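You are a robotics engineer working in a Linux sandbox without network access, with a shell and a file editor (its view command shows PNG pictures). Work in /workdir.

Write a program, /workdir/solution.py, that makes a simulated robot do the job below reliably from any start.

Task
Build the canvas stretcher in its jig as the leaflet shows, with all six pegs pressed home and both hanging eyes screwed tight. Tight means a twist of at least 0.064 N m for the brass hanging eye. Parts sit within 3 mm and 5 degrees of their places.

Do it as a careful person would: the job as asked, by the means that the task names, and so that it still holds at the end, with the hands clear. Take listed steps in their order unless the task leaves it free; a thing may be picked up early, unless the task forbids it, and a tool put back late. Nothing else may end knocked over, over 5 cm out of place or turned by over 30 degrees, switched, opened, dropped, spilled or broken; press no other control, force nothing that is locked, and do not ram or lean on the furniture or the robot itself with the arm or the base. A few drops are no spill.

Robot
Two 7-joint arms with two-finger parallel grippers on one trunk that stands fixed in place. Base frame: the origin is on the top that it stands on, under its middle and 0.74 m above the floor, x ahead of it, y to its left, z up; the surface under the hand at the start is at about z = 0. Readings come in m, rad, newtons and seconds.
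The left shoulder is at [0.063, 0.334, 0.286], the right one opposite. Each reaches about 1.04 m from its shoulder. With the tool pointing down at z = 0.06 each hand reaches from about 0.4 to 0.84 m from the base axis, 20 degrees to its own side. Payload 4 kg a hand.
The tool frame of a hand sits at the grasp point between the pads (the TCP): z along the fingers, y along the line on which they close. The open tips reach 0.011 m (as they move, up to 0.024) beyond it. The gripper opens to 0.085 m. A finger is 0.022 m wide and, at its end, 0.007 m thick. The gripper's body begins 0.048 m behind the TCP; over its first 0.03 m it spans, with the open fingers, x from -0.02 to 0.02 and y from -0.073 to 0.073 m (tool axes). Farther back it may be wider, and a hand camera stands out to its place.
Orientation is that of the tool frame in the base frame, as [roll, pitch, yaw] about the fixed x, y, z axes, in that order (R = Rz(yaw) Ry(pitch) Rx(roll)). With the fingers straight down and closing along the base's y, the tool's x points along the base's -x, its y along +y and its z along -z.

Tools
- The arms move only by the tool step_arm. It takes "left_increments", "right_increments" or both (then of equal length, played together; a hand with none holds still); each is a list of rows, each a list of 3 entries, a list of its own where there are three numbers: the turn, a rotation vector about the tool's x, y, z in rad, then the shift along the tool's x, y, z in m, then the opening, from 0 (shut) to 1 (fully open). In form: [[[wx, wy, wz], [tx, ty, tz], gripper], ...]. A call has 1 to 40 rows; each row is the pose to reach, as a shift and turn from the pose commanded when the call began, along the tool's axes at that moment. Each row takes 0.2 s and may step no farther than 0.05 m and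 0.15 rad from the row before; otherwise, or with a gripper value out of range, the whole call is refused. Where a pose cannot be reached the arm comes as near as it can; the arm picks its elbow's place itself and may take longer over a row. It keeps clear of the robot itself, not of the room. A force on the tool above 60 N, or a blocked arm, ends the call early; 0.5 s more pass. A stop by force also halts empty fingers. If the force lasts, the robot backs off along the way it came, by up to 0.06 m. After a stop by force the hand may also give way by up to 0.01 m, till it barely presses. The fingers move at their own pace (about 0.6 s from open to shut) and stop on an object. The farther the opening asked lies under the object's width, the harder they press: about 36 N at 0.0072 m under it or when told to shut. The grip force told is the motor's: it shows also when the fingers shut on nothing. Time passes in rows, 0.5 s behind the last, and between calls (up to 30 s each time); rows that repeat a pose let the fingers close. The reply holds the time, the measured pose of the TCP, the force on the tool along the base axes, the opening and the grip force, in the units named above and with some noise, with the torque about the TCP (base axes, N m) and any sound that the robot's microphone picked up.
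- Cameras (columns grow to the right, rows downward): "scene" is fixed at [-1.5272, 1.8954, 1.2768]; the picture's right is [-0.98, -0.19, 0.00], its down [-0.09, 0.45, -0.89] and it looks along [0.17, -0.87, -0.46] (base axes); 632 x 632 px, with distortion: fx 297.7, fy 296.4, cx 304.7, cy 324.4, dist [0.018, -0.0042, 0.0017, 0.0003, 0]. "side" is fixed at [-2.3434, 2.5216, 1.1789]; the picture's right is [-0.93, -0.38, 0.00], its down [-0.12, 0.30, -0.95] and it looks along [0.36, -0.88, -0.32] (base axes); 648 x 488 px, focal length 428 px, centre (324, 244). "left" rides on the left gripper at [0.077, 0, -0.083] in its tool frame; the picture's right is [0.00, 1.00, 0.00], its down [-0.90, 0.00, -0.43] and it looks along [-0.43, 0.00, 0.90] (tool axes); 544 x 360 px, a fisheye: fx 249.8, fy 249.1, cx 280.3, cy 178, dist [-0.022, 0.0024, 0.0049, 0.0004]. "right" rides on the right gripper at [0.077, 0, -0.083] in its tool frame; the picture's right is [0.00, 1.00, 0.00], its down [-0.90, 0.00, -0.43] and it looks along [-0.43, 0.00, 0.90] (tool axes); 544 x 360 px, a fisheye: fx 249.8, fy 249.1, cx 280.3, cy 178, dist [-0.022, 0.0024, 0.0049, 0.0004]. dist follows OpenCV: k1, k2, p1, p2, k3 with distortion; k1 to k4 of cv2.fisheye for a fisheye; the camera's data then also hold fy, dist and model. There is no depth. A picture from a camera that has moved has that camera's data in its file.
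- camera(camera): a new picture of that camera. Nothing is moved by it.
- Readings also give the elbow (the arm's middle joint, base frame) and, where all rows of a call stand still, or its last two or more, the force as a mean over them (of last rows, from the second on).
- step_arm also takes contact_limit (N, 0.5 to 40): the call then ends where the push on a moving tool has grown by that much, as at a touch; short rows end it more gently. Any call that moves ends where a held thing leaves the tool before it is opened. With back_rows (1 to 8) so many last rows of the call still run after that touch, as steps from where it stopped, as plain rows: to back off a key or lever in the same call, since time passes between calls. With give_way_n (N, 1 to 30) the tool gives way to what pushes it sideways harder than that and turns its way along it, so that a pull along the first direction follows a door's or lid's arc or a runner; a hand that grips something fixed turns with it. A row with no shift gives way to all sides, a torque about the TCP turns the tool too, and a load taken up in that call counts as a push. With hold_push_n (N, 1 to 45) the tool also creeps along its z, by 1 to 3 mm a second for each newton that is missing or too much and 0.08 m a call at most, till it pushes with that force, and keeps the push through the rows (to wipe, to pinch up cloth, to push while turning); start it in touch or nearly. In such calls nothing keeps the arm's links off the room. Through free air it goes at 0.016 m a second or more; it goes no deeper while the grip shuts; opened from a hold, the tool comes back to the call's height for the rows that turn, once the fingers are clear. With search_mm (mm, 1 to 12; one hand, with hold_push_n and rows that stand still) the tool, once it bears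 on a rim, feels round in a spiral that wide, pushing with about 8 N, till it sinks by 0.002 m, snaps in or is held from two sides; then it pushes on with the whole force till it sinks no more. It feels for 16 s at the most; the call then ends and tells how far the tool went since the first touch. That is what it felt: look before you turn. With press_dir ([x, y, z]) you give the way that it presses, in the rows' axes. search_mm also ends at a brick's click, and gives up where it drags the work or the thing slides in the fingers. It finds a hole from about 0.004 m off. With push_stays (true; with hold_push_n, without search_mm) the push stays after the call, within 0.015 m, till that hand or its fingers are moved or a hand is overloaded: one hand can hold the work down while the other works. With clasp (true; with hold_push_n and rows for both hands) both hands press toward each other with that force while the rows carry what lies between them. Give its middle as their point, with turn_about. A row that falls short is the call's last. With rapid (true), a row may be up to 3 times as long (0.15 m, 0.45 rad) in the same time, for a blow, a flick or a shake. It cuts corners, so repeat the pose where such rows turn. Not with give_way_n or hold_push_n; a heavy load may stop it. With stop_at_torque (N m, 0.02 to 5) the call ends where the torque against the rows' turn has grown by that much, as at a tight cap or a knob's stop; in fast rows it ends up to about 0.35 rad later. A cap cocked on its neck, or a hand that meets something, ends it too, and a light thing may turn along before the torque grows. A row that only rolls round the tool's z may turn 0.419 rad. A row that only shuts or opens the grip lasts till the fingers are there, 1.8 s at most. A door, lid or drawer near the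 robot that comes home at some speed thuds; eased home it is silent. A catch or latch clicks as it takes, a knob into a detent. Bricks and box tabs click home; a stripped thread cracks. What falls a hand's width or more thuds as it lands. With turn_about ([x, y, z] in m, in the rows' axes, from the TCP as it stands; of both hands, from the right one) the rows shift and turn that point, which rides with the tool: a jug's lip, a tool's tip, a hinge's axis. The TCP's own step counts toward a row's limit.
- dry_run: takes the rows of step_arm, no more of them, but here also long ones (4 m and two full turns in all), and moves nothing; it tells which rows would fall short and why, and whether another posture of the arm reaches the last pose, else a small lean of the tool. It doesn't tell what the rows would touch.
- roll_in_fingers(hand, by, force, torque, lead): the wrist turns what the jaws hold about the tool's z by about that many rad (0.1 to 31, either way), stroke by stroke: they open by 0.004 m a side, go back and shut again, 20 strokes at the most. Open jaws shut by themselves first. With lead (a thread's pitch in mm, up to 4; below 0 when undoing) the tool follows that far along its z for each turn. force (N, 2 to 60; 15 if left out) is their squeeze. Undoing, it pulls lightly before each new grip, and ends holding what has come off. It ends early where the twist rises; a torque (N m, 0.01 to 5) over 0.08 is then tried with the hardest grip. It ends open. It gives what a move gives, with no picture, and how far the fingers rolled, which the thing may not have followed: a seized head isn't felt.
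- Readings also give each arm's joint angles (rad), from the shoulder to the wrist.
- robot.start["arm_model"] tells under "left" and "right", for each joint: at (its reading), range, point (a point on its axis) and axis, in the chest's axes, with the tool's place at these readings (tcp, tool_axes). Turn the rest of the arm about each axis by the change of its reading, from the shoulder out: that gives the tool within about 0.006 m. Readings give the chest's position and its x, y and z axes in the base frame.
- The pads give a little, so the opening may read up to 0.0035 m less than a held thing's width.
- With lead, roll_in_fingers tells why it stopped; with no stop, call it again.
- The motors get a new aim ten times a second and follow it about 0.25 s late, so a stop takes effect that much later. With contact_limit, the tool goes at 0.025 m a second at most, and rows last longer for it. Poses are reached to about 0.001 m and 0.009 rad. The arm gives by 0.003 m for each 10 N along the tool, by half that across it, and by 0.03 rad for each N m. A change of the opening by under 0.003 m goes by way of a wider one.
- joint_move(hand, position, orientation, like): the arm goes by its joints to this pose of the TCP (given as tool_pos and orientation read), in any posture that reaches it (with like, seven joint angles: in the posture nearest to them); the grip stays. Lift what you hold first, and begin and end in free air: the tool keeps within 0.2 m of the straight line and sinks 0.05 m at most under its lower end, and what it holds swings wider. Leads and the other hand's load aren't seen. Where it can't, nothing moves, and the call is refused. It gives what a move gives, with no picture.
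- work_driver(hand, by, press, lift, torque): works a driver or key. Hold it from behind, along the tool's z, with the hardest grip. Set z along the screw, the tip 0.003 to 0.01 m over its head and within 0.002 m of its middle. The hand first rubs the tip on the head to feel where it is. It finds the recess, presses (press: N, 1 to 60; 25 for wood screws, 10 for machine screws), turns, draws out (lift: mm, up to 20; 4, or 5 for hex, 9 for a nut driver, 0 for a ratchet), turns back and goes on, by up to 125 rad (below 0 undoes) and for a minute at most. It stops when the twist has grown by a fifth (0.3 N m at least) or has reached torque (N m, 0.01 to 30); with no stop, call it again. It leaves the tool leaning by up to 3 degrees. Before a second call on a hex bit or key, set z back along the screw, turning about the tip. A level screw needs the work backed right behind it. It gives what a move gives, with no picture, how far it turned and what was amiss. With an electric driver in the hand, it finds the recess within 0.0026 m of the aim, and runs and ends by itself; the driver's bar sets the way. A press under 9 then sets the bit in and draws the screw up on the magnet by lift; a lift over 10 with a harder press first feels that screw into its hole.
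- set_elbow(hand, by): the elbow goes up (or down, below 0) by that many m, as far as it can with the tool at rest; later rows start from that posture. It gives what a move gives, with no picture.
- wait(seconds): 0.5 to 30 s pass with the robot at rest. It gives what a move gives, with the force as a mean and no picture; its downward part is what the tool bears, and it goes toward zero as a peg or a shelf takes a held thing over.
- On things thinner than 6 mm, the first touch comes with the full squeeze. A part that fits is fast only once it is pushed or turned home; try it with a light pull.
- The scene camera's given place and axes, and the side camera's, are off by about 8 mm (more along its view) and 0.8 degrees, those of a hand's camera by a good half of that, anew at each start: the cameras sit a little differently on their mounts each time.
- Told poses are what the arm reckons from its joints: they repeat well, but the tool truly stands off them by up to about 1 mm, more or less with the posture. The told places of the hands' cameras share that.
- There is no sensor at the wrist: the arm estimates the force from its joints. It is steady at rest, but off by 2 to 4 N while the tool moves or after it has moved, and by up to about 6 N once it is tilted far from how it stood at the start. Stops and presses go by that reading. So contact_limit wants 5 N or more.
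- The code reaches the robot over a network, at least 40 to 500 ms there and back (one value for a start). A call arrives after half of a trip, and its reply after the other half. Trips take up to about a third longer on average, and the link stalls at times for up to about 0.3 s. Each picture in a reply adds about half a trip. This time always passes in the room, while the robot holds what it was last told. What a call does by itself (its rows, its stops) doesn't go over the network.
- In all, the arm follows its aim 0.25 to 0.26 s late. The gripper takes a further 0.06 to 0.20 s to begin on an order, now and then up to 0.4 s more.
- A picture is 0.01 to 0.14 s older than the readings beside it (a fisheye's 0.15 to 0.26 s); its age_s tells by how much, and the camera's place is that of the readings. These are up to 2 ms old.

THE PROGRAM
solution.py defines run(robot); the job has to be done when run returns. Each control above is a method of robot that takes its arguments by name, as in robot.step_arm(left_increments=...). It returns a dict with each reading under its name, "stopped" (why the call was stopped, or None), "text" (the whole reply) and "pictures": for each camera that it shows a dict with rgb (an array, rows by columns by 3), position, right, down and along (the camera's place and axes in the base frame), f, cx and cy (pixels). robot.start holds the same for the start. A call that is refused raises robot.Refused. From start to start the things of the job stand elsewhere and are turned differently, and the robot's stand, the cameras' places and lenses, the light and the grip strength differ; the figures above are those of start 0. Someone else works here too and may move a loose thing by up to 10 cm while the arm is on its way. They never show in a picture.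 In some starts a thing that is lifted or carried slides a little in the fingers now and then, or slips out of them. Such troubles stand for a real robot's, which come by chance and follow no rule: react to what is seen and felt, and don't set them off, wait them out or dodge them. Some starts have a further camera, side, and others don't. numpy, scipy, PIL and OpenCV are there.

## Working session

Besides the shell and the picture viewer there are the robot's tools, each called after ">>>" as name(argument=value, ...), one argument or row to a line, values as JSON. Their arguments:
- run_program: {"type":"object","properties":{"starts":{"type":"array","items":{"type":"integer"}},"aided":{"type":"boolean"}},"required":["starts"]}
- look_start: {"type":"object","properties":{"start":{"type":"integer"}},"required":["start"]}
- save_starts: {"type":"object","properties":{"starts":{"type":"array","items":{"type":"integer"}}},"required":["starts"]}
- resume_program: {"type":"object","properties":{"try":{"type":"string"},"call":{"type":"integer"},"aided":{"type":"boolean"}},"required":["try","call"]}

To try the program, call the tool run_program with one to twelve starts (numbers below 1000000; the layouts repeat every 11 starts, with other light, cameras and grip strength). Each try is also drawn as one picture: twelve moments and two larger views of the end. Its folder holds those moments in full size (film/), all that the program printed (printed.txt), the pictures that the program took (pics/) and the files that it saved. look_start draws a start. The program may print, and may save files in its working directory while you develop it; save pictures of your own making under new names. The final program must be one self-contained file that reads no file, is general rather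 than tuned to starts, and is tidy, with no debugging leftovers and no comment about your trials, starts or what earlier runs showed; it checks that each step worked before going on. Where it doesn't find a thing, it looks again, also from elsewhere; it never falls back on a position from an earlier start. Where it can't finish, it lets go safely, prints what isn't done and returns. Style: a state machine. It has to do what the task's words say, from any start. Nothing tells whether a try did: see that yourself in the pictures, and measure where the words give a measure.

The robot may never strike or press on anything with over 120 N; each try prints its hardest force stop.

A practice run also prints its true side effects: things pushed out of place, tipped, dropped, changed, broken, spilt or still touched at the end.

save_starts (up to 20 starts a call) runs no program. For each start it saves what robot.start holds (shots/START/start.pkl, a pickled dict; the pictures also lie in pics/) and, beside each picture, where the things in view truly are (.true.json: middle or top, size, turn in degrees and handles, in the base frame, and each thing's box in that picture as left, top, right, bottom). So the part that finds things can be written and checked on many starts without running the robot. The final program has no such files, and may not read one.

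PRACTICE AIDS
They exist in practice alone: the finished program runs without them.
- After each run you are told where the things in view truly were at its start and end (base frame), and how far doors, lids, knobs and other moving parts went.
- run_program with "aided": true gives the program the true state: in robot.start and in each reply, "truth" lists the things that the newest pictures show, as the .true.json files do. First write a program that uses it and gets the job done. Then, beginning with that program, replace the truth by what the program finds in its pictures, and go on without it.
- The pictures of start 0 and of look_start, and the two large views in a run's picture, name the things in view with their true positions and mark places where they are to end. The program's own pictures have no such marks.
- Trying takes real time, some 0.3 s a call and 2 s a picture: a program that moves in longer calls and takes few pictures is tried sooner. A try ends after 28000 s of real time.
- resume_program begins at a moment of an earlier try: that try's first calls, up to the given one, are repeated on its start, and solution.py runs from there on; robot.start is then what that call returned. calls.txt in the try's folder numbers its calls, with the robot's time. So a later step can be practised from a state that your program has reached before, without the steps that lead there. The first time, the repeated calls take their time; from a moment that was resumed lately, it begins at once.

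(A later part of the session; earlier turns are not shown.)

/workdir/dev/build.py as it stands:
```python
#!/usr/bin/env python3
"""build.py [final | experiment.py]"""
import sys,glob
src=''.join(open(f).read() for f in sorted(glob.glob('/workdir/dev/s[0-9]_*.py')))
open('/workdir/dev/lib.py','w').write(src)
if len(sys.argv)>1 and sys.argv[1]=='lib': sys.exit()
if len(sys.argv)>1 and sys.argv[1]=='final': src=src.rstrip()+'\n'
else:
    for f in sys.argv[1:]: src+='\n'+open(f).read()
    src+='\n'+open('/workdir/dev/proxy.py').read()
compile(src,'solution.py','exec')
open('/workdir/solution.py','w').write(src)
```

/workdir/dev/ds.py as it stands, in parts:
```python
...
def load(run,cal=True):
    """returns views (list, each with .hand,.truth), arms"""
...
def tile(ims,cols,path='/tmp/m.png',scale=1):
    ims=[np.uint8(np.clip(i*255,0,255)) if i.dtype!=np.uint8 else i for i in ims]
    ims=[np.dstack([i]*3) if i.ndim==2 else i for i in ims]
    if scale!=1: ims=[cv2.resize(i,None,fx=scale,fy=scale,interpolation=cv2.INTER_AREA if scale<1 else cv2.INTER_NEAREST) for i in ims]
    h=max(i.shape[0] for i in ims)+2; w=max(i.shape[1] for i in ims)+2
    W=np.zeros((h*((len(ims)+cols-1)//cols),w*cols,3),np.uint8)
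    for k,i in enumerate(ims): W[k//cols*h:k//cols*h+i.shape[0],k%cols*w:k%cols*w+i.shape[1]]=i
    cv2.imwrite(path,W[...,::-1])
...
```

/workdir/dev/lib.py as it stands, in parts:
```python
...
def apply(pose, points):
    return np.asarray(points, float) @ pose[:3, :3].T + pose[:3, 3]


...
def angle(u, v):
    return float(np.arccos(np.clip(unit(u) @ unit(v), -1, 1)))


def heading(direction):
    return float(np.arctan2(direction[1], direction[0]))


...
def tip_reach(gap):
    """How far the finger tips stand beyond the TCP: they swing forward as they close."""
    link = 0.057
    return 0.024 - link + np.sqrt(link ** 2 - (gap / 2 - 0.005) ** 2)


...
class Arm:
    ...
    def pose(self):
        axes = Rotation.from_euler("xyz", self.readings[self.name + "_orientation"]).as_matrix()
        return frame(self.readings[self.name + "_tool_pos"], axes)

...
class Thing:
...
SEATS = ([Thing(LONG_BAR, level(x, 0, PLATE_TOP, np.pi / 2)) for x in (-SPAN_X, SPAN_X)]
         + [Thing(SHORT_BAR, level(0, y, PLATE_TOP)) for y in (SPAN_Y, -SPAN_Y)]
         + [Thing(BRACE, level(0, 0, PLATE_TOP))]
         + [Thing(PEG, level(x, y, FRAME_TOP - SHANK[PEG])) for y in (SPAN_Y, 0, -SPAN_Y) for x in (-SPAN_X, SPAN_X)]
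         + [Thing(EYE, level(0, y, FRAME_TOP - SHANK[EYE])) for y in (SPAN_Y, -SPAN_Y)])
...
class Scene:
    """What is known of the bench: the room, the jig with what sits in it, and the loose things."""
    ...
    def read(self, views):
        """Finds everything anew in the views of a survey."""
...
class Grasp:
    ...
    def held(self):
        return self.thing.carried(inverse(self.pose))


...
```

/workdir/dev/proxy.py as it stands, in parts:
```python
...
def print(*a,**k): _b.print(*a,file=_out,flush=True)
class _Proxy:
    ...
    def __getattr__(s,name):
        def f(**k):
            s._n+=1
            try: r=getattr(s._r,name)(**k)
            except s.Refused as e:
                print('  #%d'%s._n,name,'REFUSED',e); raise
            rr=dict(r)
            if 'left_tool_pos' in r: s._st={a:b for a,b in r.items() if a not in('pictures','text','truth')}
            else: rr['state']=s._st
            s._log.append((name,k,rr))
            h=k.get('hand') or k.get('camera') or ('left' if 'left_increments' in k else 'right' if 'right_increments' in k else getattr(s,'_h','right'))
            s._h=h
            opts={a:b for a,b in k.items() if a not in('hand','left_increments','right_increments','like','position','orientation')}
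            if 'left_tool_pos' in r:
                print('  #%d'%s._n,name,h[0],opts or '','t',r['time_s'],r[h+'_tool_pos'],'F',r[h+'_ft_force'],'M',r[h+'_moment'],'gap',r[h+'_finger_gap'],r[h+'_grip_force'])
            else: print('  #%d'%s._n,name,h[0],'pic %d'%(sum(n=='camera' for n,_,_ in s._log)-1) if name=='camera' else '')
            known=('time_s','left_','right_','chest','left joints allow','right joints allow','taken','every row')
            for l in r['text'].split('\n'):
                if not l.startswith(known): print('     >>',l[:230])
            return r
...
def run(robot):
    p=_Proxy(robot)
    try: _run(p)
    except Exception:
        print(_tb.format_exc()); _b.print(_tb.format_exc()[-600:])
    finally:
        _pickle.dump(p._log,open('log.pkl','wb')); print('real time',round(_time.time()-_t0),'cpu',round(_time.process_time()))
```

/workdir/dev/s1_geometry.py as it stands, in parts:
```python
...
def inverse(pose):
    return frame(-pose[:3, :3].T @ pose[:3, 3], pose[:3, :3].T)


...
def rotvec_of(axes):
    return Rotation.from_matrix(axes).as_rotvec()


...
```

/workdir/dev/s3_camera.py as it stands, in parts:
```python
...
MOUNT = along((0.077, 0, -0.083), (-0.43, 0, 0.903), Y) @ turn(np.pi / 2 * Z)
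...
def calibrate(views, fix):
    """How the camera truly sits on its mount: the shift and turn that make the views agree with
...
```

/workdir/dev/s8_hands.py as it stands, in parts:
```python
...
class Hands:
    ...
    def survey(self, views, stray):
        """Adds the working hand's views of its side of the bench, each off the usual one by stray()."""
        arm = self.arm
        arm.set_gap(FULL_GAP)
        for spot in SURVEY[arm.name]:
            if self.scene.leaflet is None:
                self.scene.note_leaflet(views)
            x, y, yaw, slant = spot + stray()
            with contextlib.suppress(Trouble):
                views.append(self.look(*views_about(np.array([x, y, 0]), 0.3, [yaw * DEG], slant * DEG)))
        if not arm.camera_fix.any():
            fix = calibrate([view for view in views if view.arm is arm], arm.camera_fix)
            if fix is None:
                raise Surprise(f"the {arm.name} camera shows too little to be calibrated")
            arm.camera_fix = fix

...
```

```bash
cd /workdir; python3 - <<'E'
p='/workdir/dev/s8_hands.py'; s=open(p).read()
s=s.replace("            if self.scene.leaflet is None:\n","            if views and self.scene.leaflet is None:\n"); open(p,'w').write(s)
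E
cat > dev/probe.py <<'E'
# ---- development instrumentation (not part of the final program)
_NAMES={'peg':'wooden peg','eye':'brass hanging eye','long bar':'long stretcher bar','short bar':'short stretcher bar','brace':'narrow cross brace','jig':'stretcher jig','peg board':'peg board'}
_T=[]; _JOB=[]
def _d(t):
    if t is None: return 'None'
    c=t.centre; s='%s q%.2f %s yaw%.1f tilt%.1f'%(t.kind.name,t.quality,(c*1e3).round(1),np.degrees(heading(t.pose[:3,0])),np.degrees(angle(t.pose[:3,2],Z)))
    U=[u for u in _T if u['name']==_NAMES[t.kind.name] and 'yaw' in u]
    if U:
        u=min(U,key=lambda u:np.linalg.norm(c-u['centre'])); s+=' | err %s true yaw %d tilt %d'%(((c-u['centre'])*1e3).round(1),u['yaw'],u['tilt'])
    return s
def _wrap(owner,name,after=None,before=None):
    f=owner[name] if isinstance(owner,dict) else getattr(owner,name)
    def g(*a,**k):
        if before: before(*a,**k)
        r=f(*a,**k)
        if after: after(r,*a,**k)
        return r
    g.__name__=name
    if isinstance(owner,dict): owner[name]=g
    else: setattr(owner,name,g)
def _state(name):
    def b(self):
        _JOB[:]=[self]; print('==',name,'t',self.hands.arm.readings['time_s'],'call',self.hands.arm.robot._n,self.hands.arm.name,'seat',SEATS.index(self.seat) if self.seat else None)
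    _wrap(Job,name,before=b)
for _n in 'survey examine plan pick lay_bar check_bar insert press screw set_down recover finish give_up'.split(): _state(_n)
_loud=[False]
def _fit(r,*a,**k):
    if _loud[0]: print('    fit',_d(r),'moved',((r.centre-Thing(r.kind,a[2]).centre)*1e3).round(1))
_wrap(globals(),'fit_thing',_fit); _wrap(globals(),'fit_part',_fit)
def _noisy(owner,name):
    f=getattr(owner,name)
    def g(*a,**k):
        old=_loud[0]; _loud[0]=not _quiet[0]
        if _loud[0]: print('   ',name)
        try: return f(*a,**k)
        finally: _loud[0]=old
    setattr(owner,name,g)
_quiet=[False]
for _o,_n in ((Scene,'follow'),(Scene,'hole_in'),(Scene,'seen_again'),(Scene,'bar_in'),(Scene,'part_in'),(Hands,'regard')): _noisy(_o,_n)
_read=Scene.read
def _read2(self,views):
    _quiet[0]=True
    try: _read(self,views)
    finally: _quiet[0]=False
    _T[:]=[u for T in _ALL[-len(views):] for u in T]
    for t in [self.jig,self.board]+self.loose+self.hints: print('    seen',_d(t))
    print('    filled',[SEATS.index(s) for s in self.filled],'done',[SEATS.index(s) for s in self.done])
Scene.read=_read2
_ALL=[]
_wrap(Job,'examine',lambda r,self: print('    examined',_d(self.thing)))
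def _g(r,self):
    g=self.grasp; hp=apply(g.held.pose,g.thing.kind.hold*Z)
    print('    grasp cost %.1f lean %d gap %d width %d pad %.1f,%.1f seat %s'%(g.cost,np.degrees(angle(g.pose[:3,2],-Z)),g.gap*1e3,g.width*1e3,hp[0]*1e3,(tip_reach(g.width)-hp[2])*1e3,g.seat and SEATS.index(g.seat)))
_wrap(Job,'plan',_g)
_wrap(Arm,'touch_down',lambda r,self,goal,beyond: print('    touch_down ends %.1f above, off %s'%(r*1e3,((self.pose-goal)[:2,3]*1e3).round(1))))
_wrap(Job,'note',before=lambda self,t: (_TROUBLES.append('%d:%s'%(self.hands.arm.robot._n,str(t)[:50])),print('!! TROUBLE',t)))
_TROUBLES=[]
E
python3 - <<'E'
p='/workdir/dev/proxy.py'; s=open(p).read()
s=s.replace('''            rr=dict(r)
''','''            rr=dict(r)
            if name=='camera' and '_T' in globals(): _T[:]=r.get('truth') or []; _ALL.append(list(_T))
''')
s=s.replace('''            opts={a:b''','''            opts={a:round(b,3) if isinstance(b,float) else b''')
s=s.replace('''        _pickle.dump(p._log''','''        if '_JOB' in globals() and _JOB: _b.print('done %d/13 t=%d'%(len(_JOB[0].scene.done),p._st['time_s']),'; '.join(_TROUBLES)[:400])
        for n,k,r in p._log:
            if n=='start': r['pictures']={a:b for a,b in r['pictures'].items() if a in('left','right')}
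        _pickle.dump(p._log''')
s=s.replace("            if 'left_tool_pos' in r:\n                print(","            if name=='wait': pass\n            elif 'left_tool_pos' in r:\n                print(")
open(p,'w').write(s)
E
python3 dev/build.py dev/probe.py && python3 -c "
import ast,sys; ast.parse(open('/workdir/solution.py').read())"; python3 -m pyflakes dev/lib.py 2>&1 | head; df -h /workdir | tail -1
```

```text
python3.13: No module named pyflakes
/dev/vda        252G  2.0G   80G   3% /
```

>>> run_program(
  starts=[22],
  aided=true,
)

```text
start 22: the program ran to its end; ended at 415 s after 198 calls; force stops 0; side effects: none; picture: runs/015_start22/film.png
truly, at the start (base frame, m): long stretcher bar middle [0.3, 0.3, 0.015], turned 1.0 degrees; long stretcher bar middle [0.496, 0.398, 0.009], turned 171.0 degrees; narrow cross brace middle [0.303, 0.172, 0.015], turned 1.0 degrees; short stretcher bar middle [0.303, -0.288, 0.015], turned 0.0 degrees; short stretcher bar middle [0.303, -0.35, 0.015], turned 0.0 degrees; wooden peg middle [0.09, -0.511, 0.014], turned 125.0 degrees; wooden peg middle [0.3, -0.52, 0.014], turned -136.0 degrees; wooden peg middle [0.539, -0.311, 0.014], turned 165.0 degrees; wooden peg middle [0.439, -0.48, 0.014], turned -91.0 degrees; wooden peg middle [0.478, -0.482, 0.008], turned 97.0 degrees; wooden peg middle [0.48, -0.545, 0.014], turned -2.0 degrees; brass hanging eye middle [0.477, -0.406, 0.004], turned 168.0 degrees; brass hanging eye middle [0.157, -0.25, 0.004], turned -17.0 degrees; stretcher leaflet middle [0.593, -0.06, 0.133], turned -90.0 degrees; stretcher jig middle [0.303, -0.06, 0.013], turned -90.0 degrees; peg board middle [0.303, -0.385, 0.013], turned -90.0 degrees
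truly, at the end (base frame, m): long stretcher bar middle [0.205, -0.059, 0.026], turned 90.0 degrees; long stretcher bar middle [0.402, -0.059, 0.026], turned 90.0 degrees; narrow cross brace middle [0.304, -0.059, 0.026], turned 0.0 degrees; short stretcher bar middle [0.303, -0.196, 0.026], turned 0.0 degrees; short stretcher bar middle [0.305, 0.077, 0.026], turned -180.0 degrees; wooden peg middle [0.09, -0.511, 0.014], turned 125.0 degrees; wooden peg middle [0.3, -0.52, 0.014], turned -136.0 degrees; wooden peg middle [0.539, -0.311, 0.014], turned 165.0 degrees; wooden peg middle [0.439, -0.48, 0.014], turned -91.0 degrees; wooden peg middle [0.48, -0.545, 0.014], turned -2.0 degrees; brass hanging eye middle [0.477, -0.406, 0.004], turned 168.0 degrees; brass hanging eye middle [0.157, -0.25, 0.004], turned -17.0 degrees; peg board middle [0.303, -0.385, 0.013], turned -90.0 degrees; basket middle [0.233, -0.86, 0.03], turned -90.0 degrees; inkpot middle [0.083, -0.86, 0.028], turned -70.0 degrees; bar board middle [0.302, 0.236, 0.003], turned -89.0 degrees
truly, parts that move: white picture box inner wall turns from 90 (shut) to 0 (open) degrees: 0 at the start, 0 to 0 on the way, 0 at the end; white picture box front wall turns from 90 (shut) to 0 (open) degrees: -0 at the start, -0 to -0 on the way, -0 at the end; white picture box right side turns from 90 (shut) to 0 (open) degrees: 0 at the start, 0 to 0 on the way, 0 at the end; white picture box lid turns from 90 (shut) to 0 (open) degrees: 0 at the start, 0 to 0 on the way, 0 at the end
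done 5/13 t=414 196:the right arm cannot get there; 197:the right arm cannot get there; 197:the right arm cannot get there; 197:the right arm cannot get there; 197:the right arm cannot get there; 197:the right arm cannot get there; 197:the right arm cannot get there; 197:the right arm cannot get there; 197:the right arm cannot get there; 197:the right arm cannot get there; 197:the right arm cannot get there; 197:
```

```bash
cd /workdir; cat > dev/show <<'E'
#!/bin/bash
# show RUN [from_line_regex] : compact log
sed -e 's/ M \[[^]]*\]//' -e "s/{'contact_limit': 6}/CL/" runs/$1/out.txt | cut -c1-200
E
chmod +x dev/show; dev/show 015_start22 | head -330 | grep -v "joint_move"
```

```text
== survey t 0.0 call 0 left seat None
  #1 step_arm l  t 1.1 [0.3692, -0.0708, 0.3514] F [0.1, -0.4, -0.5] gap 0.0852 0.1
  #4 camera l pic 0
  #7 camera l pic 1
  #10 camera l pic 2
  #13 camera l pic 3
  #16 camera l pic 4
  #19 camera l pic 5
  #21 step_arm r  t 48.7 [0.494, -0.6013, 0.2679] F [-1.3, -0.9, 0.1] gap 0.0852 0.0
  #24 camera r pic 6
  #27 camera r pic 7
  #30 camera r pic 8
  #33 camera r pic 9
  #36 camera r pic 10
  #39 camera r pic 11
  #42 camera r pic 12
    seen jig q0.95 [302.7 -59.6   8.7] yaw0.1 tilt0.1 | err [-0.3  0.4 -4.3] true yaw -90 tilt 0
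    seen peg board q0.95 [ 293.5 -450.2   12.8] yaw0.0 tilt0.0 | err [ -9.5 -65.2  -0.2] true yaw -90 tilt 0
    seen long bar q0.99 [299.9 300.7  15.3] yaw1.2 tilt0.7 | err [-0.1  0.7  0.3] true yaw 1 tilt 0
    seen long bar q0.98 [495.8 398.8   9.3] yaw-9.1 tilt1.3 | err [-0.2  0.8  0.3] true yaw 171 tilt 0
    seen brace q0.97 [302.6 172.8  14.9] yaw1.2 tilt0.3 | err [-0.4  0.8 -0.1] true yaw 1 tilt 0
    seen short bar q0.96 [ 303.5 -350.2   14.9] yaw0.0 tilt0.1 | err [ 0.5 -0.2 -0.1] true yaw 0 tilt 0
    seen short bar q0.94 [ 303.5 -288.    14.8] yaw-0.1 tilt0.3 | err [ 0.5 -0.  -0.2] true yaw 0 tilt 0
    seen peg q0.92 [ 479.  -482.1    7.8] yaw-82.9 tilt87.0 | err [ 1.  -0.1 -0.2] true yaw 97 tilt 90
    seen peg q0.87 [  89.7 -511.8   15. ] yaw-3.5 tilt12.7 | err [-0.3 -0.8  1. ] true yaw 125 tilt 0
    seen peg q0.91 [ 539.6 -311.1   14.2] yaw-2.6 tilt1.4 | err [ 0.6 -0.1  0.2] true yaw 165 tilt 0
    seen peg q0.92 [ 481.6 -545.1   13.6] yaw0.9 tilt2.5 | err [ 1.6 -0.1 -0.4] true yaw -2 tilt 0
    seen peg q0.85 [ 439.8 -480.    14.7] yaw-1.1 tilt2.4 | err [ 0.8 -0.   0.7] true yaw -91 tilt 0
    seen peg q0.79 [ 300.3 -520.8   14.4] yaw0.1 tilt1.3 | err [ 0.3 -0.8  0.4] true yaw -136 tilt 0
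    seen eye q0.91 [ 478.4 -406.     3.6] yaw165.8 tilt100.2 | err [ 1.4  0.  -0.4] true yaw 168 tilt 97
    seen eye q0.65 [ 155.9 -250.4    1.9] yaw161.0 tilt88.7 | err [-1.1 -0.4 -2.1] true yaw -17 tilt 97
    seen peg q0.37 [  37.3 -549.4    1.5] yaw145.9 tilt62.1 | err [-52.7 -38.4 -12.5] true yaw 125 tilt 0
    seen peg q0.35 [ -36.1 -667.9    9.2] yaw137.6 tilt25.6 | err [-126.1 -156.9   -4.8] true yaw 125 tilt 0
    seen eye q0.38 [403.7 170.4  10.7] yaw155.5 tilt15.4 | err [246.7 420.4   6.7] true yaw -17 tilt 97
    filled [] done []
== plan t 85.1 call 42 right seat 12
    grasp cost 2.8 lean 0 gap 52 width 32 pad 27.0,-5.0 seat 0
== pick t 102.3 call 43 left seat 0
  #44 step_arm l  t 103.9 [0.2496, 0.5501, 0.1998] F [0.4, 0.3, -0.2] gap 0.0524 0.0
  #47 camera l pic 13
    seen_again
    fit long bar q0.97 [300.1 301.1  15.7] yaw1.1 tilt0.6 | err [0.1 1.1 0.7] true yaw 1 tilt 0 moved [0.2 0.4 0.4]
  #48 step_arm l  t 109.9 [0.3268, 0.3017, 0.0639] F [0.2, 1.0, -0.3] gap 0.0524 0.1
  #49 step_arm l CL t 113.4 [0.3273, 0.3018, 0.0391] F [-1.1, 0.5, 0.3] gap 0.0524 0.2
    touch_down ends 4.5 above, off [0.2 0.4]
  #50 step_arm l  t 114.8 [0.3273, 0.3016, 0.0393] F [-1.3, 0.4, 0.1] gap 0.0524 0.0
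  #51 step_arm l  t 116.2 [0.3263, 0.3013, 0.0395] F [-0.3, -0.4, -0.5] gap 0.0524 0.0
  #52 step_arm l  t 117.5 [0.3279, 0.3016, 0.0393] F [-0.4, -0.9, -1.2] gap 0.0524 0.0
  #53 step_arm l CL t 119.2 [0.3272, 0.3014, 0.0337] F [-1.7, 0.1, -0.7] gap 0.0524 0.1
    touch_down ends -0.9 above, off [0.1 0. ]
  #54 step_arm l  t 121.3 [0.3272, 0.3014, 0.0337] F [-1.3, 0.7, -0.3] gap 0.032 31.8
  #55 step_arm l  t 122.8 [0.3264, 0.3016, 0.084] F [0.6, 1.2, -1.1] gap 0.032 32.1
== lay_bar t 122.8 call 55 left seat 0
    regard
  #59 camera l pic 14
    fit long bar q0.71 [203.4 -57.7  62.9] yaw90.4 tilt0.8 | err [-1.6  0.3  0.9] true yaw 91 tilt 0 moved [-1.5  2.   0.5]
    follow
  #60 step_arm l  t 136.3 [0.2063, -0.0346, 0.0577] F [1.0, -0.2, -1.3] gap 0.032 32.0
  #61 step_arm l  t 137.7 [0.2051, -0.0347, 0.0574] F [0.8, -0.5, -2.5] gap 0.032 31.9
  #62 step_arm l  t 139.1 [0.2059, -0.034, 0.0576] F [0.4, 1.2, -1.6] gap 0.032 31.2
  #63 step_arm l  t 140.5 [0.2059, -0.0343, 0.0572] F [-0.5, 1.1, -2.5] gap 0.032 31.2
  #64 step_arm l CL t 142.7 [0.2052, -0.0343, 0.0509] F [0.2, 0.1, -1.8] gap 0.032 31.9
     >> stopped in row 6 (left hand): the force on the tool changed by as much as was asked; the commanded pose now lies on the row's line, as far along as the tool got
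    touch_down ends 7.3 above, off [-0.6  0.3]
  #65 step_arm l {'hold_push_n': 10, 'search_mm': 3} t 154.8 [0.2049, -0.0341, 0.0439] F [0.4, -0.2, -1.6] gap 0.032 31.8
     >> the left tool went since the first touch: [-0.0002, 0.0012, -0.0042]
     >> stopped in row 3 (left hand): it sank and bears again, or is held from two sides; the commanded pose is now the measured one
  #66 step_arm l  t 156.2 [0.2049, -0.0341, 0.0439] F [0.7, -0.9, -2.0] gap 0.0432 0.1
  #67 step_arm l  t 157.8 [0.2049, -0.0337, 0.0944] F [2.1, 1.1, -2.5] gap 0.0432 0.0
== check_bar t 157.8 call 67 left seat 0
  #70 camera l pic 15
    follow
    fit jig q0.82 [301.9 -59.5   8.9] yaw-0.1 tilt0.1 | err [-1.1  0.5 -4.1] true yaw -90 tilt 0 moved [-0.9  0.1  0.2]
    bar_in
    fit long bar q1.00 [204.2 -59.2  27.1] yaw89.6 tilt0.6 | err [-0.8  0.8  1.1] true yaw 90 tilt 0 moved [0.8 0.1 0.7]
== plan t 163.9 call 70 left seat 12
    grasp cost 1.7 lean 1 gap 52 width 32 pad 27.0,-7.2 seat 1
== pick t 163.9 call 70 left seat 1
  #71 step_arm l  t 165.9 [0.251, -0.0593, 0.1749] F [-0.7, 1.4, -0.8] gap 0.0524 0.0
  #74 camera l pic 16
    seen_again
    fit long bar q1.00 [496.7 399.3   9.7] yaw-9.2 tilt1.3 | err [0.7 1.3 0.7] true yaw 171 tilt 0 moved [0.9 0.5 0.5]
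  #75 step_arm l  t 174.1 [0.5226, 0.3945, 0.0603] F [1.2, 0.8, -1.4] gap 0.0524 0.0
  #76 step_arm l CL t 177.6 [0.5234, 0.3945, 0.0359] F [0.8, 0.1, -0.2] gap 0.0524 0.1
    touch_down ends 5.0 above, off [ 0.2 -0.1]
  #77 step_arm l  t 178.9 [0.5234, 0.3945, 0.0358] F [0.5, -0.3, 0.0] gap 0.0524 0.0
  #78 step_arm l CL t 180.4 [0.5233, 0.3945, 0.0296] F [0.7, 0.3, 1.6] gap 0.0524 0.0
    touch_down ends -1.3 above, off [ 0.1 -0.1]
  #79 step_arm l  t 182.0 [0.5234, 0.3943, 0.03] F [0.8, -0.3, 0.7] gap 0.032 31.7
  #80 step_arm l  t 183.5 [0.5233, 0.3945, 0.08] F [1.2, 0.4, -1.1] gap 0.032 31.8
== lay_bar t 183.5 call 80 left seat 1
    regard
  #84 camera l pic 17
    fit long bar q0.82 [400.2 -59.   62.6] yaw-90.2 tilt0.2 | err [-0.8 -0.   1.6] true yaw 90 tilt 1 moved [-0.1  0.6  0.3]
    follow
  #85 step_arm l  t 193.2 [0.3999, -0.0875, 0.0601] F [-0.2, 0.6, -0.6] gap 0.032 32.3
  #86 step_arm l  t 194.6 [0.4008, -0.0881, 0.0595] F [0.5, -0.5, -1.3] gap 0.032 31.6
  #87 step_arm l  t 195.9 [0.4008, -0.0882, 0.0602] F [-0.2, -0.2, -1.3] gap 0.032 31.8
  #88 step_arm l  t 197.2 [0.4004, -0.0873, 0.0602] F [0.5, 0.6, -1.4] gap 0.032 31.8
  #89 step_arm l CL t 200.2 [0.4012, -0.0876, 0.0473] F [1.8, 0.1, 0.4] gap 0.032 31.6
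     >> stopped in row 9 (left hand): the force on the tool changed by as much as was asked; the commanded pose now lies on the row's line, as far along as the tool got
    touch_down ends 1.2 above, off [0.8 0.2]
  #90 step_arm l  t 201.4 [0.3998, -0.088, 0.047] F [0.3, 0.1, -0.8] gap 0.0432 0.1
  #91 step_arm l  t 203.0 [0.4005, -0.088, 0.0971] F [0.4, 1.7, 0.7] gap 0.0432 0.0
== check_bar t 203.0 call 91 left seat 1
  #94 camera l pic 18
    follow
    fit jig q0.88 [301.8 -59.6   8.9] yaw-0.1 tilt0.1 | err [-1.2  0.4 -4.1] true yaw -90 tilt 0 moved [-0.1 -0.1  0. ]
    bar_in
    fit long bar q1.00 [400.5 -59.9  27. ] yaw89.6 tilt0.7 | err [-1.5  0.1  1. ] true yaw 90 tilt 0 moved [ 0.2 -0.1  0.6]
== plan t 209.8 call 94 left seat 12
    grasp cost 2.5 lean 0 gap 52 width 32 pad 27.0,-5.0 seat 2
== pick t 216.4 call 96 right seat 2
  #97 step_arm r  t 218.0 [0.25, -0.6202, 0.1997] F [-2.0, 0.2, -0.6] gap 0.0524 0.0
  #100 camera r pic 19
    seen_again
    fit short bar q1.00 [ 303.9 -350.    15.1] yaw-0.1 tilt0.1 | err [0.9 0.  0.1] true yaw 0 tilt 0 moved [0.4 0.3 0.2]
  #101 step_arm r  t 224.4 [0.3308, -0.3503, 0.0639] F [-0.4, 1.7, 0.4] gap 0.052 0.1
  #102 step_arm r CL t 227.8 [0.331, -0.3501, 0.0392] F [-1.8, -0.2, -1.8] gap 0.052 0.0
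    touch_down ends 5.2 above, off [ 0.1 -0.1]
  #103 step_arm r  t 229.2 [0.331, -0.35, 0.0392] F [-1.5, -1.0, -1.5] gap 0.052 0.0
  #104 step_arm r CL t 230.8 [0.3311, -0.3505, 0.0332] F [-0.8, 0.5, -0.5] gap 0.052 0.1
    touch_down ends -0.8 above, off [ 0.2 -0.5]
  #105 step_arm r  t 232.1 [0.331, -0.3505, 0.033] F [-1.6, 2.8, -0.1] gap 0.032 31.9
  #106 step_arm r  t 233.6 [0.3308, -0.3502, 0.0834] F [0.6, -0.4, -1.7] gap 0.032 32.2
== lay_bar t 233.6 call 106 right seat 2
    regard
  #110 camera r pic 20
    fit short bar q0.96 [303.8  75.3  62.8] yaw179.6 tilt0.1 | err [ 0.8 -0.7 -0.2] true yaw 180 tilt 0 moved [ 1.4 -1.3  0.2]
    follow
  #111 step_arm r  t 242.8 [0.273, 0.0775, 0.0579] F [-0.2, 0.6, 0.8] gap 0.032 31.4
  #112 step_arm r  t 244.1 [0.2741, 0.079, 0.0581] F [-0.4, 0.2, -1.0] gap 0.032 31.6
  #113 step_arm r  t 245.5 [0.2734, 0.0781, 0.0585] F [-1.7, -0.2, -0.1] gap 0.032 31.9
  #114 step_arm r  t 246.8 [0.2734, 0.078, 0.0583] F [-1.5, -2.7, 0.2] gap 0.032 32.0
  #115 step_arm r CL t 248.9 [0.2733, 0.0782, 0.0522] F [0.3, 0.8, 0.7] gap 0.032 32.0
     >> stopped in row 6 (right hand): the force on the tool changed by as much as was asked; the commanded pose now lies on the row's line, as far along as the tool got
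    touch_down ends 8.0 above, off [-0.2  0.1]
  #116 step_arm r {'hold_push_n': 10, 'search_mm': 3} t 260.6 [0.276, 0.0766, 0.0433] F [-0.6, 0.8, 1.3] gap 0.032 31.8
     >> the right tool went since the first touch: [0.0025, -0.0014, -0.0089]
     >> stopped in row 3 (right hand): it sank and bears again, or is held from two sides; the commanded pose is now the measured one
  #117 step_arm r  t 261.9 [0.2761, 0.0767, 0.0432] F [-0.4, 1.3, -1.5] gap 0.0432 0.0
  #118 step_arm r  t 263.4 [0.2763, 0.0769, 0.0936] F [-1.0, 1.1, -1.0] gap 0.0432 0.1
== check_bar t 263.4 call 118 right seat 2
  #121 camera r pic 21
    follow
    fit jig q0.86 [304.3 -59.8   8.9] yaw-0.2 tilt0.1 | err [ 1.3 -0.8 -4.1] true yaw -90 tilt 0 moved [ 2.5 -0.2  0. ]
    bar_in
    fit short bar q0.98 [305.6  76.5  26.5] yaw0.2 tilt0.3 | err [ 0.6 -0.5  0.5] true yaw -180 tilt 0 moved [ 0.7 -0.1 -0.1]
== plan t 269.3 call 121 right seat 12
    grasp cost 2.2 lean 0 gap 52 width 32 pad 27.0,-5.0 seat 3
== pick t 269.3 call 121 right seat 3
  #122 step_arm r  t 271.4 [0.3014, 0.0301, 0.1751] F [-0.8, 0.6, -0.2] gap 0.052 0.1
  #125 camera r pic 22
    seen_again
    fit short bar q1.00 [ 303.8 -287.9   15. ] yaw-0.1 tilt0.3 | err [ 0.8  0.1 -0. ] true yaw 0 tilt 0 moved [0.3 0.1 0.2]
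  #126 step_arm r  t 277.0 [0.3311, -0.288, 0.0638] F [-0.1, -0.1, 0.3] gap 0.052 0.1
  #127 step_arm r CL t 280.5 [0.3302, -0.2883, 0.0386] F [0.3, -0.5, -1.2] gap 0.052 0.1
    touch_down ends 4.7 above, off [-0.6 -0.2]
  #128 step_arm r  t 281.8 [0.3305, -0.2881, 0.039] F [-0.4, 0.3, -1.0] gap 0.052 0.1
  #129 step_arm r CL t 283.4 [0.3306, -0.2877, 0.0333] F [-1.4, 0.2, -1.1] gap 0.052 0.0
    touch_down ends -0.6 above, off [-0.2  0.4]
  #130 step_arm r  t 285.4 [0.3307, -0.2877, 0.0333] F [-2.2, 0.4, -0.4] gap 0.032 31.9
  #131 step_arm r  t 286.9 [0.3306, -0.2878, 0.0838] F [-0.5, -1.2, -1.8] gap 0.032 31.6
== lay_bar t 286.9 call 131 right seat 3
    regard
  #134 camera r pic 23
    fit short bar q0.96 [ 304.2 -196.5   62.5] yaw0.0 tilt0.3 | err [1.2 0.5 0.5] true yaw 0 tilt 0 moved [0.2 0.  0.3]
    follow
  #135 step_arm r  t 292.6 [0.3305, -0.1966, 0.0584] F [-2.2, 0.5, 0.3] gap 0.032 31.8
  #136 step_arm r  t 293.9 [0.3304, -0.1966, 0.058] F [-2.1, 1.8, 0.7] gap 0.032 32.3
  #137 step_arm r  t 295.2 [0.3305, -0.1966, 0.0588] F [-0.9, 0.3, -1.0] gap 0.032 31.9
  #138 step_arm r  t 296.6 [0.3306, -0.1967, 0.0573] F [0.7, 0.9, -1.5] gap 0.032 31.6
  #139 step_arm r CL t 299.4 [0.33, -0.1966, 0.0442] F [-0.1, 0.8, -0.9] gap 0.032 31.6
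     >> stopped in row 9 (right hand): the force on the tool changed by as much as was asked; the commanded pose now lies on the row's line, as far along as the tool got
    touch_down ends -0.1 above, off [-0.3  0. ]
  #140 step_arm r  t 300.7 [0.33, -0.1967, 0.0442] F [-0.6, 0.3, -1.4] gap 0.0432 0.0
  #141 step_arm r  t 302.2 [0.3302, -0.1963, 0.0946] F [-1.3, 0.3, -1.2] gap 0.0432 0.0
== check_bar t 302.2 call 141 right seat 3
  #144 camera r pic 24
    follow
    fit jig q0.81 [303.9 -58.7   9. ] yaw-0.1 tilt0.1 | err [ 0.9  0.3 -4. ] true yaw -90 tilt 0 moved [-0.4  1.1  0. ]
    bar_in
    fit short bar q0.96 [ 302.8 -196.7   26.6] yaw-0.2 tilt0.3 | err [ 0.8 -0.7  0.6] true yaw 0 tilt 0 moved [-0.8 -1.4  0.4]
== plan t 308.2 call 144 right seat 12
    grasp cost 1.9 lean 0 gap 44 width 24 pad -27.0,-5.0 seat 4
== pick t 313.1 call 145 left seat 4
  #146 step_arm l  t 314.4 [0.2501, 0.5501, 0.1995] F [0.4, 0.8, -1.0] gap 0.0432 0.0
  #149 camera l pic 25
    seen_again
    fit brace q0.99 [302.6 171.9  15.2] yaw1.1 tilt0.3 | err [-0.4 -0.1  0.2] true yaw 1 tilt 0 moved [-0.  -0.9  0.3]
  #150 step_arm l  t 320.6 [0.3293, 0.1725, 0.0647] F [0.4, 1.1, -0.1] gap 0.0432 0.0
  #151 step_arm l CL t 324.1 [0.3295, 0.1722, 0.04] F [0.7, 0.0, 0.4] gap 0.0432 0.0
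    touch_down ends 5.2 above, off [-0.1 -0.1]
  #152 step_arm l  t 325.4 [0.3294, 0.1722, 0.04] F [1.0, 0.1, 0.4] gap 0.0432 0.2
  #153 step_arm l CL t 327.0 [0.33, 0.1723, 0.0341] F [0.1, -0.1, 1.2] gap 0.0432 0.1
    touch_down ends -0.7 above, off [ 0.4 -0. ]
  #154 step_arm l  t 328.5 [0.3297, 0.1726, 0.034] F [0.8, 0.0, -0.3] gap 0.024 31.6
  #155 step_arm l  t 330.0 [0.3294, 0.1729, 0.0833] F [0.8, 0.1, -2.2] gap 0.024 31.9
== lay_bar t 330.0 call 155 left seat 4
    regard
  #158 camera l pic 26
    fit brace q0.75 [303.8 -58.9  60.6] yaw0.1 tilt3.3 | err [-1.2 -0.9  1.6] true yaw 0 tilt 3 moved [ 0.  -0.2 -1.8]
    follow
    fit jig q0.64 [302.3 -59.5   9. ] yaw-0.2 tilt0.1 | err [-0.7 -0.5 -4. ] true yaw -90 tilt 0 moved [-1.7 -0.8 -0. ]
  #159 step_arm l  t 336.1 [0.3307, -0.0594, 0.0595] F [-0.8, -0.1, -0.5] gap 0.024 31.7
  #160 step_arm l CL t 339.1 [0.3305, -0.0597, 0.0464] F [-0.2, 0.0, 0.6] gap 0.024 31.9
     >> stopped in row 9 (left hand): the force on the tool changed by as much as was asked; the commanded pose now lies on the row's line, as far along as the tool got
    touch_down ends 0.9 above, off [ 0.  -0.1]
  #161 step_arm l  t 340.9 [0.3307, -0.0597, 0.0463] F [0.0, -0.4, 0.0] gap 0.0352 0.0
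  #162 step_arm l  t 342.4 [0.3308, -0.0596, 0.0969] F [-0.7, 0.1, -0.9] gap 0.0352 0.0
== check_bar t 342.4 call 162 left seat 4
  #165 camera l pic 27
    follow
    fit jig q0.76 [301.1 -58.    9. ] yaw-0.3 tilt0.1 | err [-1.9  1.  -4. ] true yaw -90 tilt 0 moved [-1.2  1.5  0. ]
    bar_in
    fit brace q0.95 [301.7 -58.4  26.8] yaw-0.6 tilt0.8 | err [-2.3  0.6  0.8] true yaw 0 tilt 0 moved [ 0.7 -0.4  0.3]
== examine t 348.2 call 165 left seat 12
  #170 camera r pic 28
  #173 camera r pic 29
    follow
    fit peg board q1.00 [ 293.6 -449.8   13.1] yaw-0.1 tilt0.0 | err [ -9.4 -64.8   0.1] true yaw -90 tilt 0 moved [0.1 0.4 0.2]
    examined peg q0.94 [ 478.6 -482.3    8.9] yaw-82.5 tilt90.5 | err [ 0.6 -0.3  0.9] true yaw 97 tilt 90
== plan t 366.9 call 173 right seat 12
    grasp cost 4.9 lean 15 gap 30 width 16 pad 1.5,4.0 seat 9
== pick t 366.9 call 173 right seat 9
  #174 step_arm r  t 370.5 [0.4957, -0.4919, 0.094] F [-0.4, -0.5, -0.3] gap 0.03 0.1
  #177 camera r pic 30
    seen_again
    fit peg q0.93 [ 478.3 -482.1    8.9] yaw-82.8 tilt90.5 | err [ 0.3 -0.1  0.9] true yaw 97 tilt 90 moved [-0.3  0.2 -0. ]
  #178 step_arm r  t 379.3 [0.4665, -0.4841, 0.0582] F [-2.3, -0.5, -0.2] gap 0.03 0.1
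  #179 step_arm r CL t 382.8 [0.4663, -0.4832, 0.0333] F [-1.8, -0.1, 0.5] gap 0.03 0.1
    touch_down ends 4.8 above, off [-0.3  0.4]
  #180 step_arm r  t 384.1 [0.4665, -0.4832, 0.0337] F [-1.0, -0.8, -0.2] gap 0.03 0.0
  #181 step_arm r CL t 385.6 [0.4658, -0.4833, 0.0275] F [0.0, -1.4, 1.6] gap 0.03 0.1
    touch_down ends -1.0 above, off [-0.8  0.3]
  #182 step_arm r  t 387.1 [0.4661, -0.4835, 0.0277] F [-1.1, 0.5, -0.2] gap 0.0156 31.7
  #183 step_arm r  t 388.6 [0.466, -0.4837, 0.0777] F [0.3, 0.9, -2.1] gap 0.0156 32.2
== insert t 388.6 call 183 right seat 9
    regard
  #188 camera r pic 31
    fit peg q0.93 [ 203.2 -194.    71.3] yaw-160.3 tilt1.0 | err [ 1.2  0.  -0.7] true yaw -26 tilt 1 moved [1.2 0.3 0.1]
    fit peg q0.87 [ 203.2 -194.6   71.9] yaw-160.2 tilt9.2 | err [ 1.2 -0.6 -0.1] true yaw -26 tilt 1 moved [0.3 2.3 0.3]
    fit peg q0.70 [ 202.5 -191.8   71.4] yaw-160.3 tilt17.6 | err [ 0.5  2.2 -0.6] true yaw -26 tilt 1 moved [ 1.4 -0.1 -0.2]
    hole_in
    fit short bar q1.00 [ 303.  -196.4   26.2] yaw0.1 tilt0.1 | err [ 1.  -0.4  0.2] true yaw 0 tilt 0 moved [ 2.6 -1.8 -0.1]
  #189 step_arm r  t 399.1 [0.2095, -0.2143, 0.0643] F [-4.1, -0.2, -3.3] gap 0.0156 31.9
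  #190 step_arm r  t 400.5 [0.2096, -0.2154, 0.0643] F [-5.5, -0.4, -5.0] gap 0.0156 31.3
  #191 step_arm r  t 401.8 [0.2096, -0.2154, 0.0641] F [-5.9, -0.6, -3.8] gap 0.0156 32.0
  #192 step_arm r  t 403.1 [0.2102, -0.2141, 0.064] F [-5.2, -0.9, -5.2] gap 0.0156 31.8
  #193 step_arm r CL t 405.4 [0.2103, -0.2142, 0.0522] F [-2.3, -1.9, 0.7] gap 0.0156 31.7
    touch_down ends -8.9 above, off [0.7 0.6]
  #194 step_arm r  t 406.8 [0.2094, -0.2146, 0.0511] F [-3.8, -0.6, -0.9] gap 0.0272 0.1
  #195 step_arm r  t 408.4 [0.2096, -0.2149, 0.1013] F [-6.0, -0.3, -4.3] gap 0.0272 0.1
== press t 408.4 call 195 right seat 9
  #196 step_arm r  t 409.9 [0.2097, -0.2148, 0.1009] F [-5.2, 0.6, -3.7] gap 0.0 23.1
press: the right arm cannot get there
!! TROUBLE the right arm cannot get there
== recover t 409.9 call 196 right seat 9
  #197 step_arm r  t 411.0 [0.2098, -0.215, 0.1099] F [-4.1, 0.2, -6.1] gap 0.0 23.0
== press t 411.0 call 197 right seat 9
press: the right arm cannot get there
!! TROUBLE the right arm cannot get there
== recover t 411.0 call 197 right seat 9
== press t 411.0 call 197 right seat 9
press: the right arm cannot get there
!! TROUBLE the right arm cannot get there
== recover t 411.0 call 197 right seat 9
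== press t 411.0 call 197 right seat 9
press: the right arm cannot get there
!! TROUBLE the right arm cannot get there
== recover t 411.0 call 197 right seat 9
== press t 411.0 call 197 right seat 9
press: the right arm cannot get there
!! TROUBLE the right arm cannot get there
== recover t 411.0 call 197 right seat 9
== press t 411.0 call 197 right seat 9
press: the right arm cannot get there
!! TROUBLE the right arm cannot get there
== recover t 411.0 call 197 right seat 9
== press t 411.0 call 197 right seat 9
press: the right arm cannot get there
!! TROUBLE the right arm cannot get there
== recover t 411.0 call 197 right seat 9
== press t 411.0 call 197 right seat 9
press: the right arm cannot get there
!! TROUBLE the right arm cannot get there
```

```bash
cd /workdir; cat >> dev/ds.py <<'E'
def pics(run):
    """raw pictures in order with truth"""
    L=pickle.load(open(f'/workdir/runs/{run}/log.pkl','rb'))
    return [list(r['pictures'].values())[0]['rgb'] for n,k,r in L if n=='camera']
def calibrated(run):
    """views (index = pic number) with the cameras calibrated as in the job"""
    cache=f'/tmp/fix_{run}.pkl'
    if not os.path.exists(cache):
        V,arms=load(run); F={}
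        for h,n in (('left',7),('right',8)): F[h]=calibrate([v for v in V if v.hand==h][:n],np.zeros(6))
        pickle.dump(F,open(cache,'wb'))
    V,arms=load(run); return V[2:],arms
E
cat > /tmp/a.py <<'E'
from ds import *
P=pics('015_start22'); tile([P[i] for i in (14,17,20,23,26,31)],2)
E
dev/py /tmp/a.py
```

```text
(no output)
```

View /tmp/m.png

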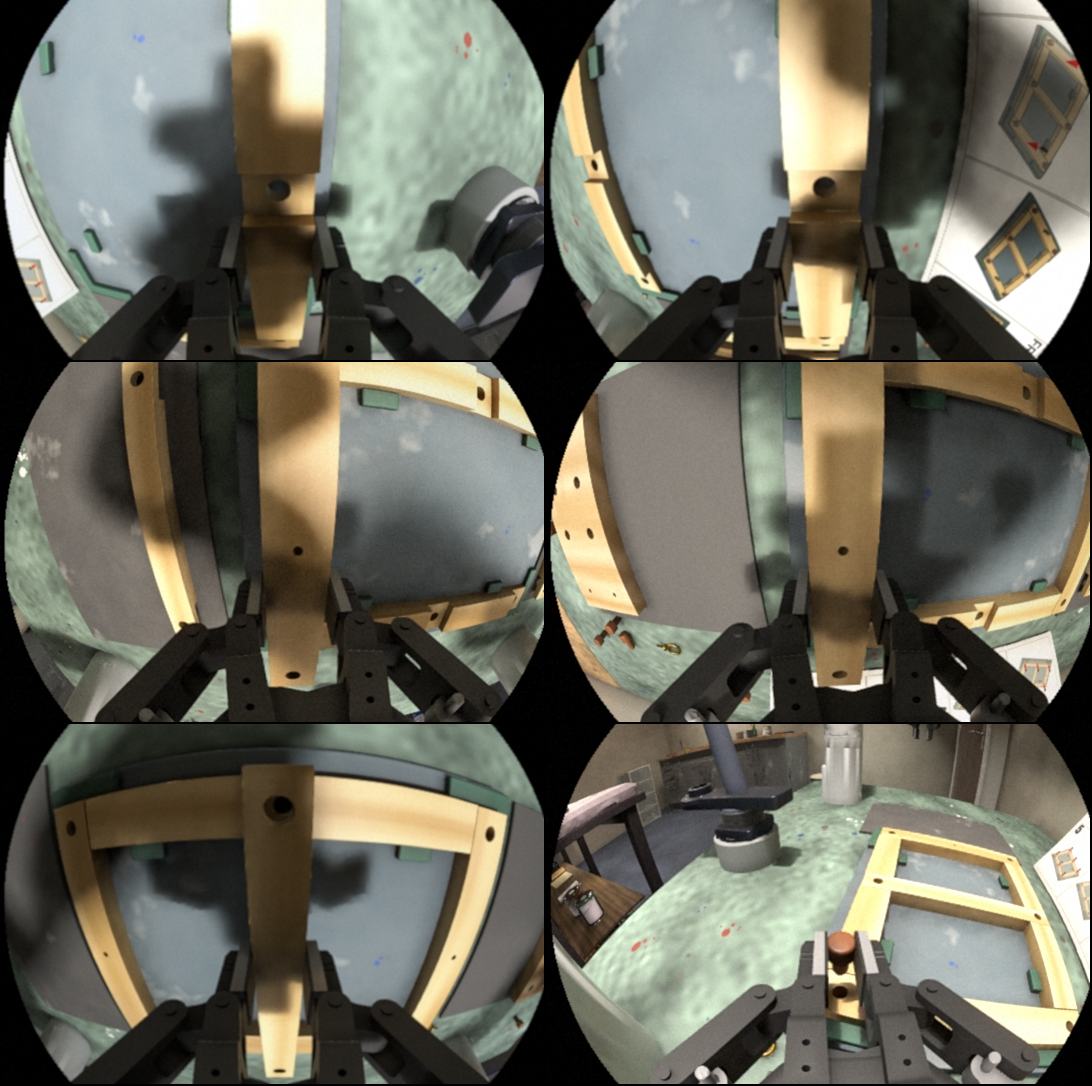

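```bash
cd /workdir; cat > /tmp/a.py <<'E'
from ds import *
V,arms=calibrated('015_start22')
for i,v in enumerate(V):
    m=inverse(v.tool)@v.told
    print(i,v.hand,(m[:3,3]*1e3).round(2),(rotvec_of((inverse(MOUNT)@m)[:3,:3])*1e3).round(1))
print({h:(a.camera_fix*1e3).round(1) for h,a in arms.items()})
E
dev/py /tmp/a.py
```

```text
0 left [ 77.86   0.72 -83.97] [0.  1.3 0.5]
1 left [ 78.05   0.87 -83.76] [-0.2  1.8  0.5]
2 left [ 77.99  -0.71 -84.06] [ 1.8  0.5 -1.2]
3 left [ 77.27  -1.23 -84.03] [ 1.9 -0.5  0.3]
4 left [ 78.51  -0.58 -82.98] [ 1.1  1.3 -0.4]
5 left [ 77.41   0.78 -84.03] [-1.1  2.6 -0.8]
6 right [ 76.08  -0.65 -83.27] [ 0.2  1.8 -0.3]
7 right [ 76.15  -0.92 -83.02] [-1.2  1.6 -0.2]
8 right [ 76.32  -1.03 -83.38] [-1.4  2.8  0.6]
9 right [ 77.2   -0.76 -83.28] [-1.7  0.9  0.4]
10 right [ 78.02  -0.44 -83.05] [-2.5 -0.1  0.5]
11 right [ 76.97  -1.12 -82.85] [-3.2  0.2 -1.2]
12 right [ 76.08   0.27 -83.79] [ 0.9  1.2 -0.6]
13 left [ 77.86   0.82 -83.75] [-0.3  1.9  0.7]
14 left [ 75.96   0.8  -84.  ] [-1.9  0.9 -1.2]
15 left [ 76.05  -0.85 -83.85] [-0.6 -1.1 -2.6]
16 left [ 77.69   0.71 -83.81] [ 0.2  2.  -0. ]
17 left [ 77.76  -0.86 -83.64] [ 0.9  0.6 -1. ]
18 left [ 75.96  -1.   -83.64] [-1.3 -0.  -1.7]
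19 right [ 75.97  -0.45 -82.95] [-0.7  2.   0.3]
20 right [ 77.54   0.66 -83.19] [-0.6 -0.8 -2. ]
21 right [ 77.63  -1.33 -83.21] [-1.8  0.8 -0.6]
22 right [ 76.25  -0.41 -83.13] [-0.6  1.6  0.5]
23 right [ 75.85  -0.61 -83.23] [-1.   1.4  0.7]
24 right [ 77.39  -0.91 -83.16] [-3.3  1.  -0.9]
25 left [ 76.03  -0.79 -84.  ] [ 0.1 -2.  -1.2]
26 left [ 75.77  -0.55 -83.85] [-0.4 -1.5 -1.3]
27 left [ 76.05   0.94 -83.78] [-2.2  0.1 -1. ]
28 right [ 76.54  -1.05 -83.32] [-0.6  2.3  0.2]
29 right [ 78.07   0.12 -83.38] [-2.4 -2.1 -1.8]
30 right [ 76.07  -0.97 -83.23] [0.6 2.2 1. ]
31 right [ 76.96   0.56 -84.08] [ 2.4 -0.  -0.8]
{'left': array([ 1.1, -3.7,  4.3, -4. ,  3.6, -1.6]), 'right': array([-6.9, -0. , -8.4,  1.2,  0.2, 12.5])}
```

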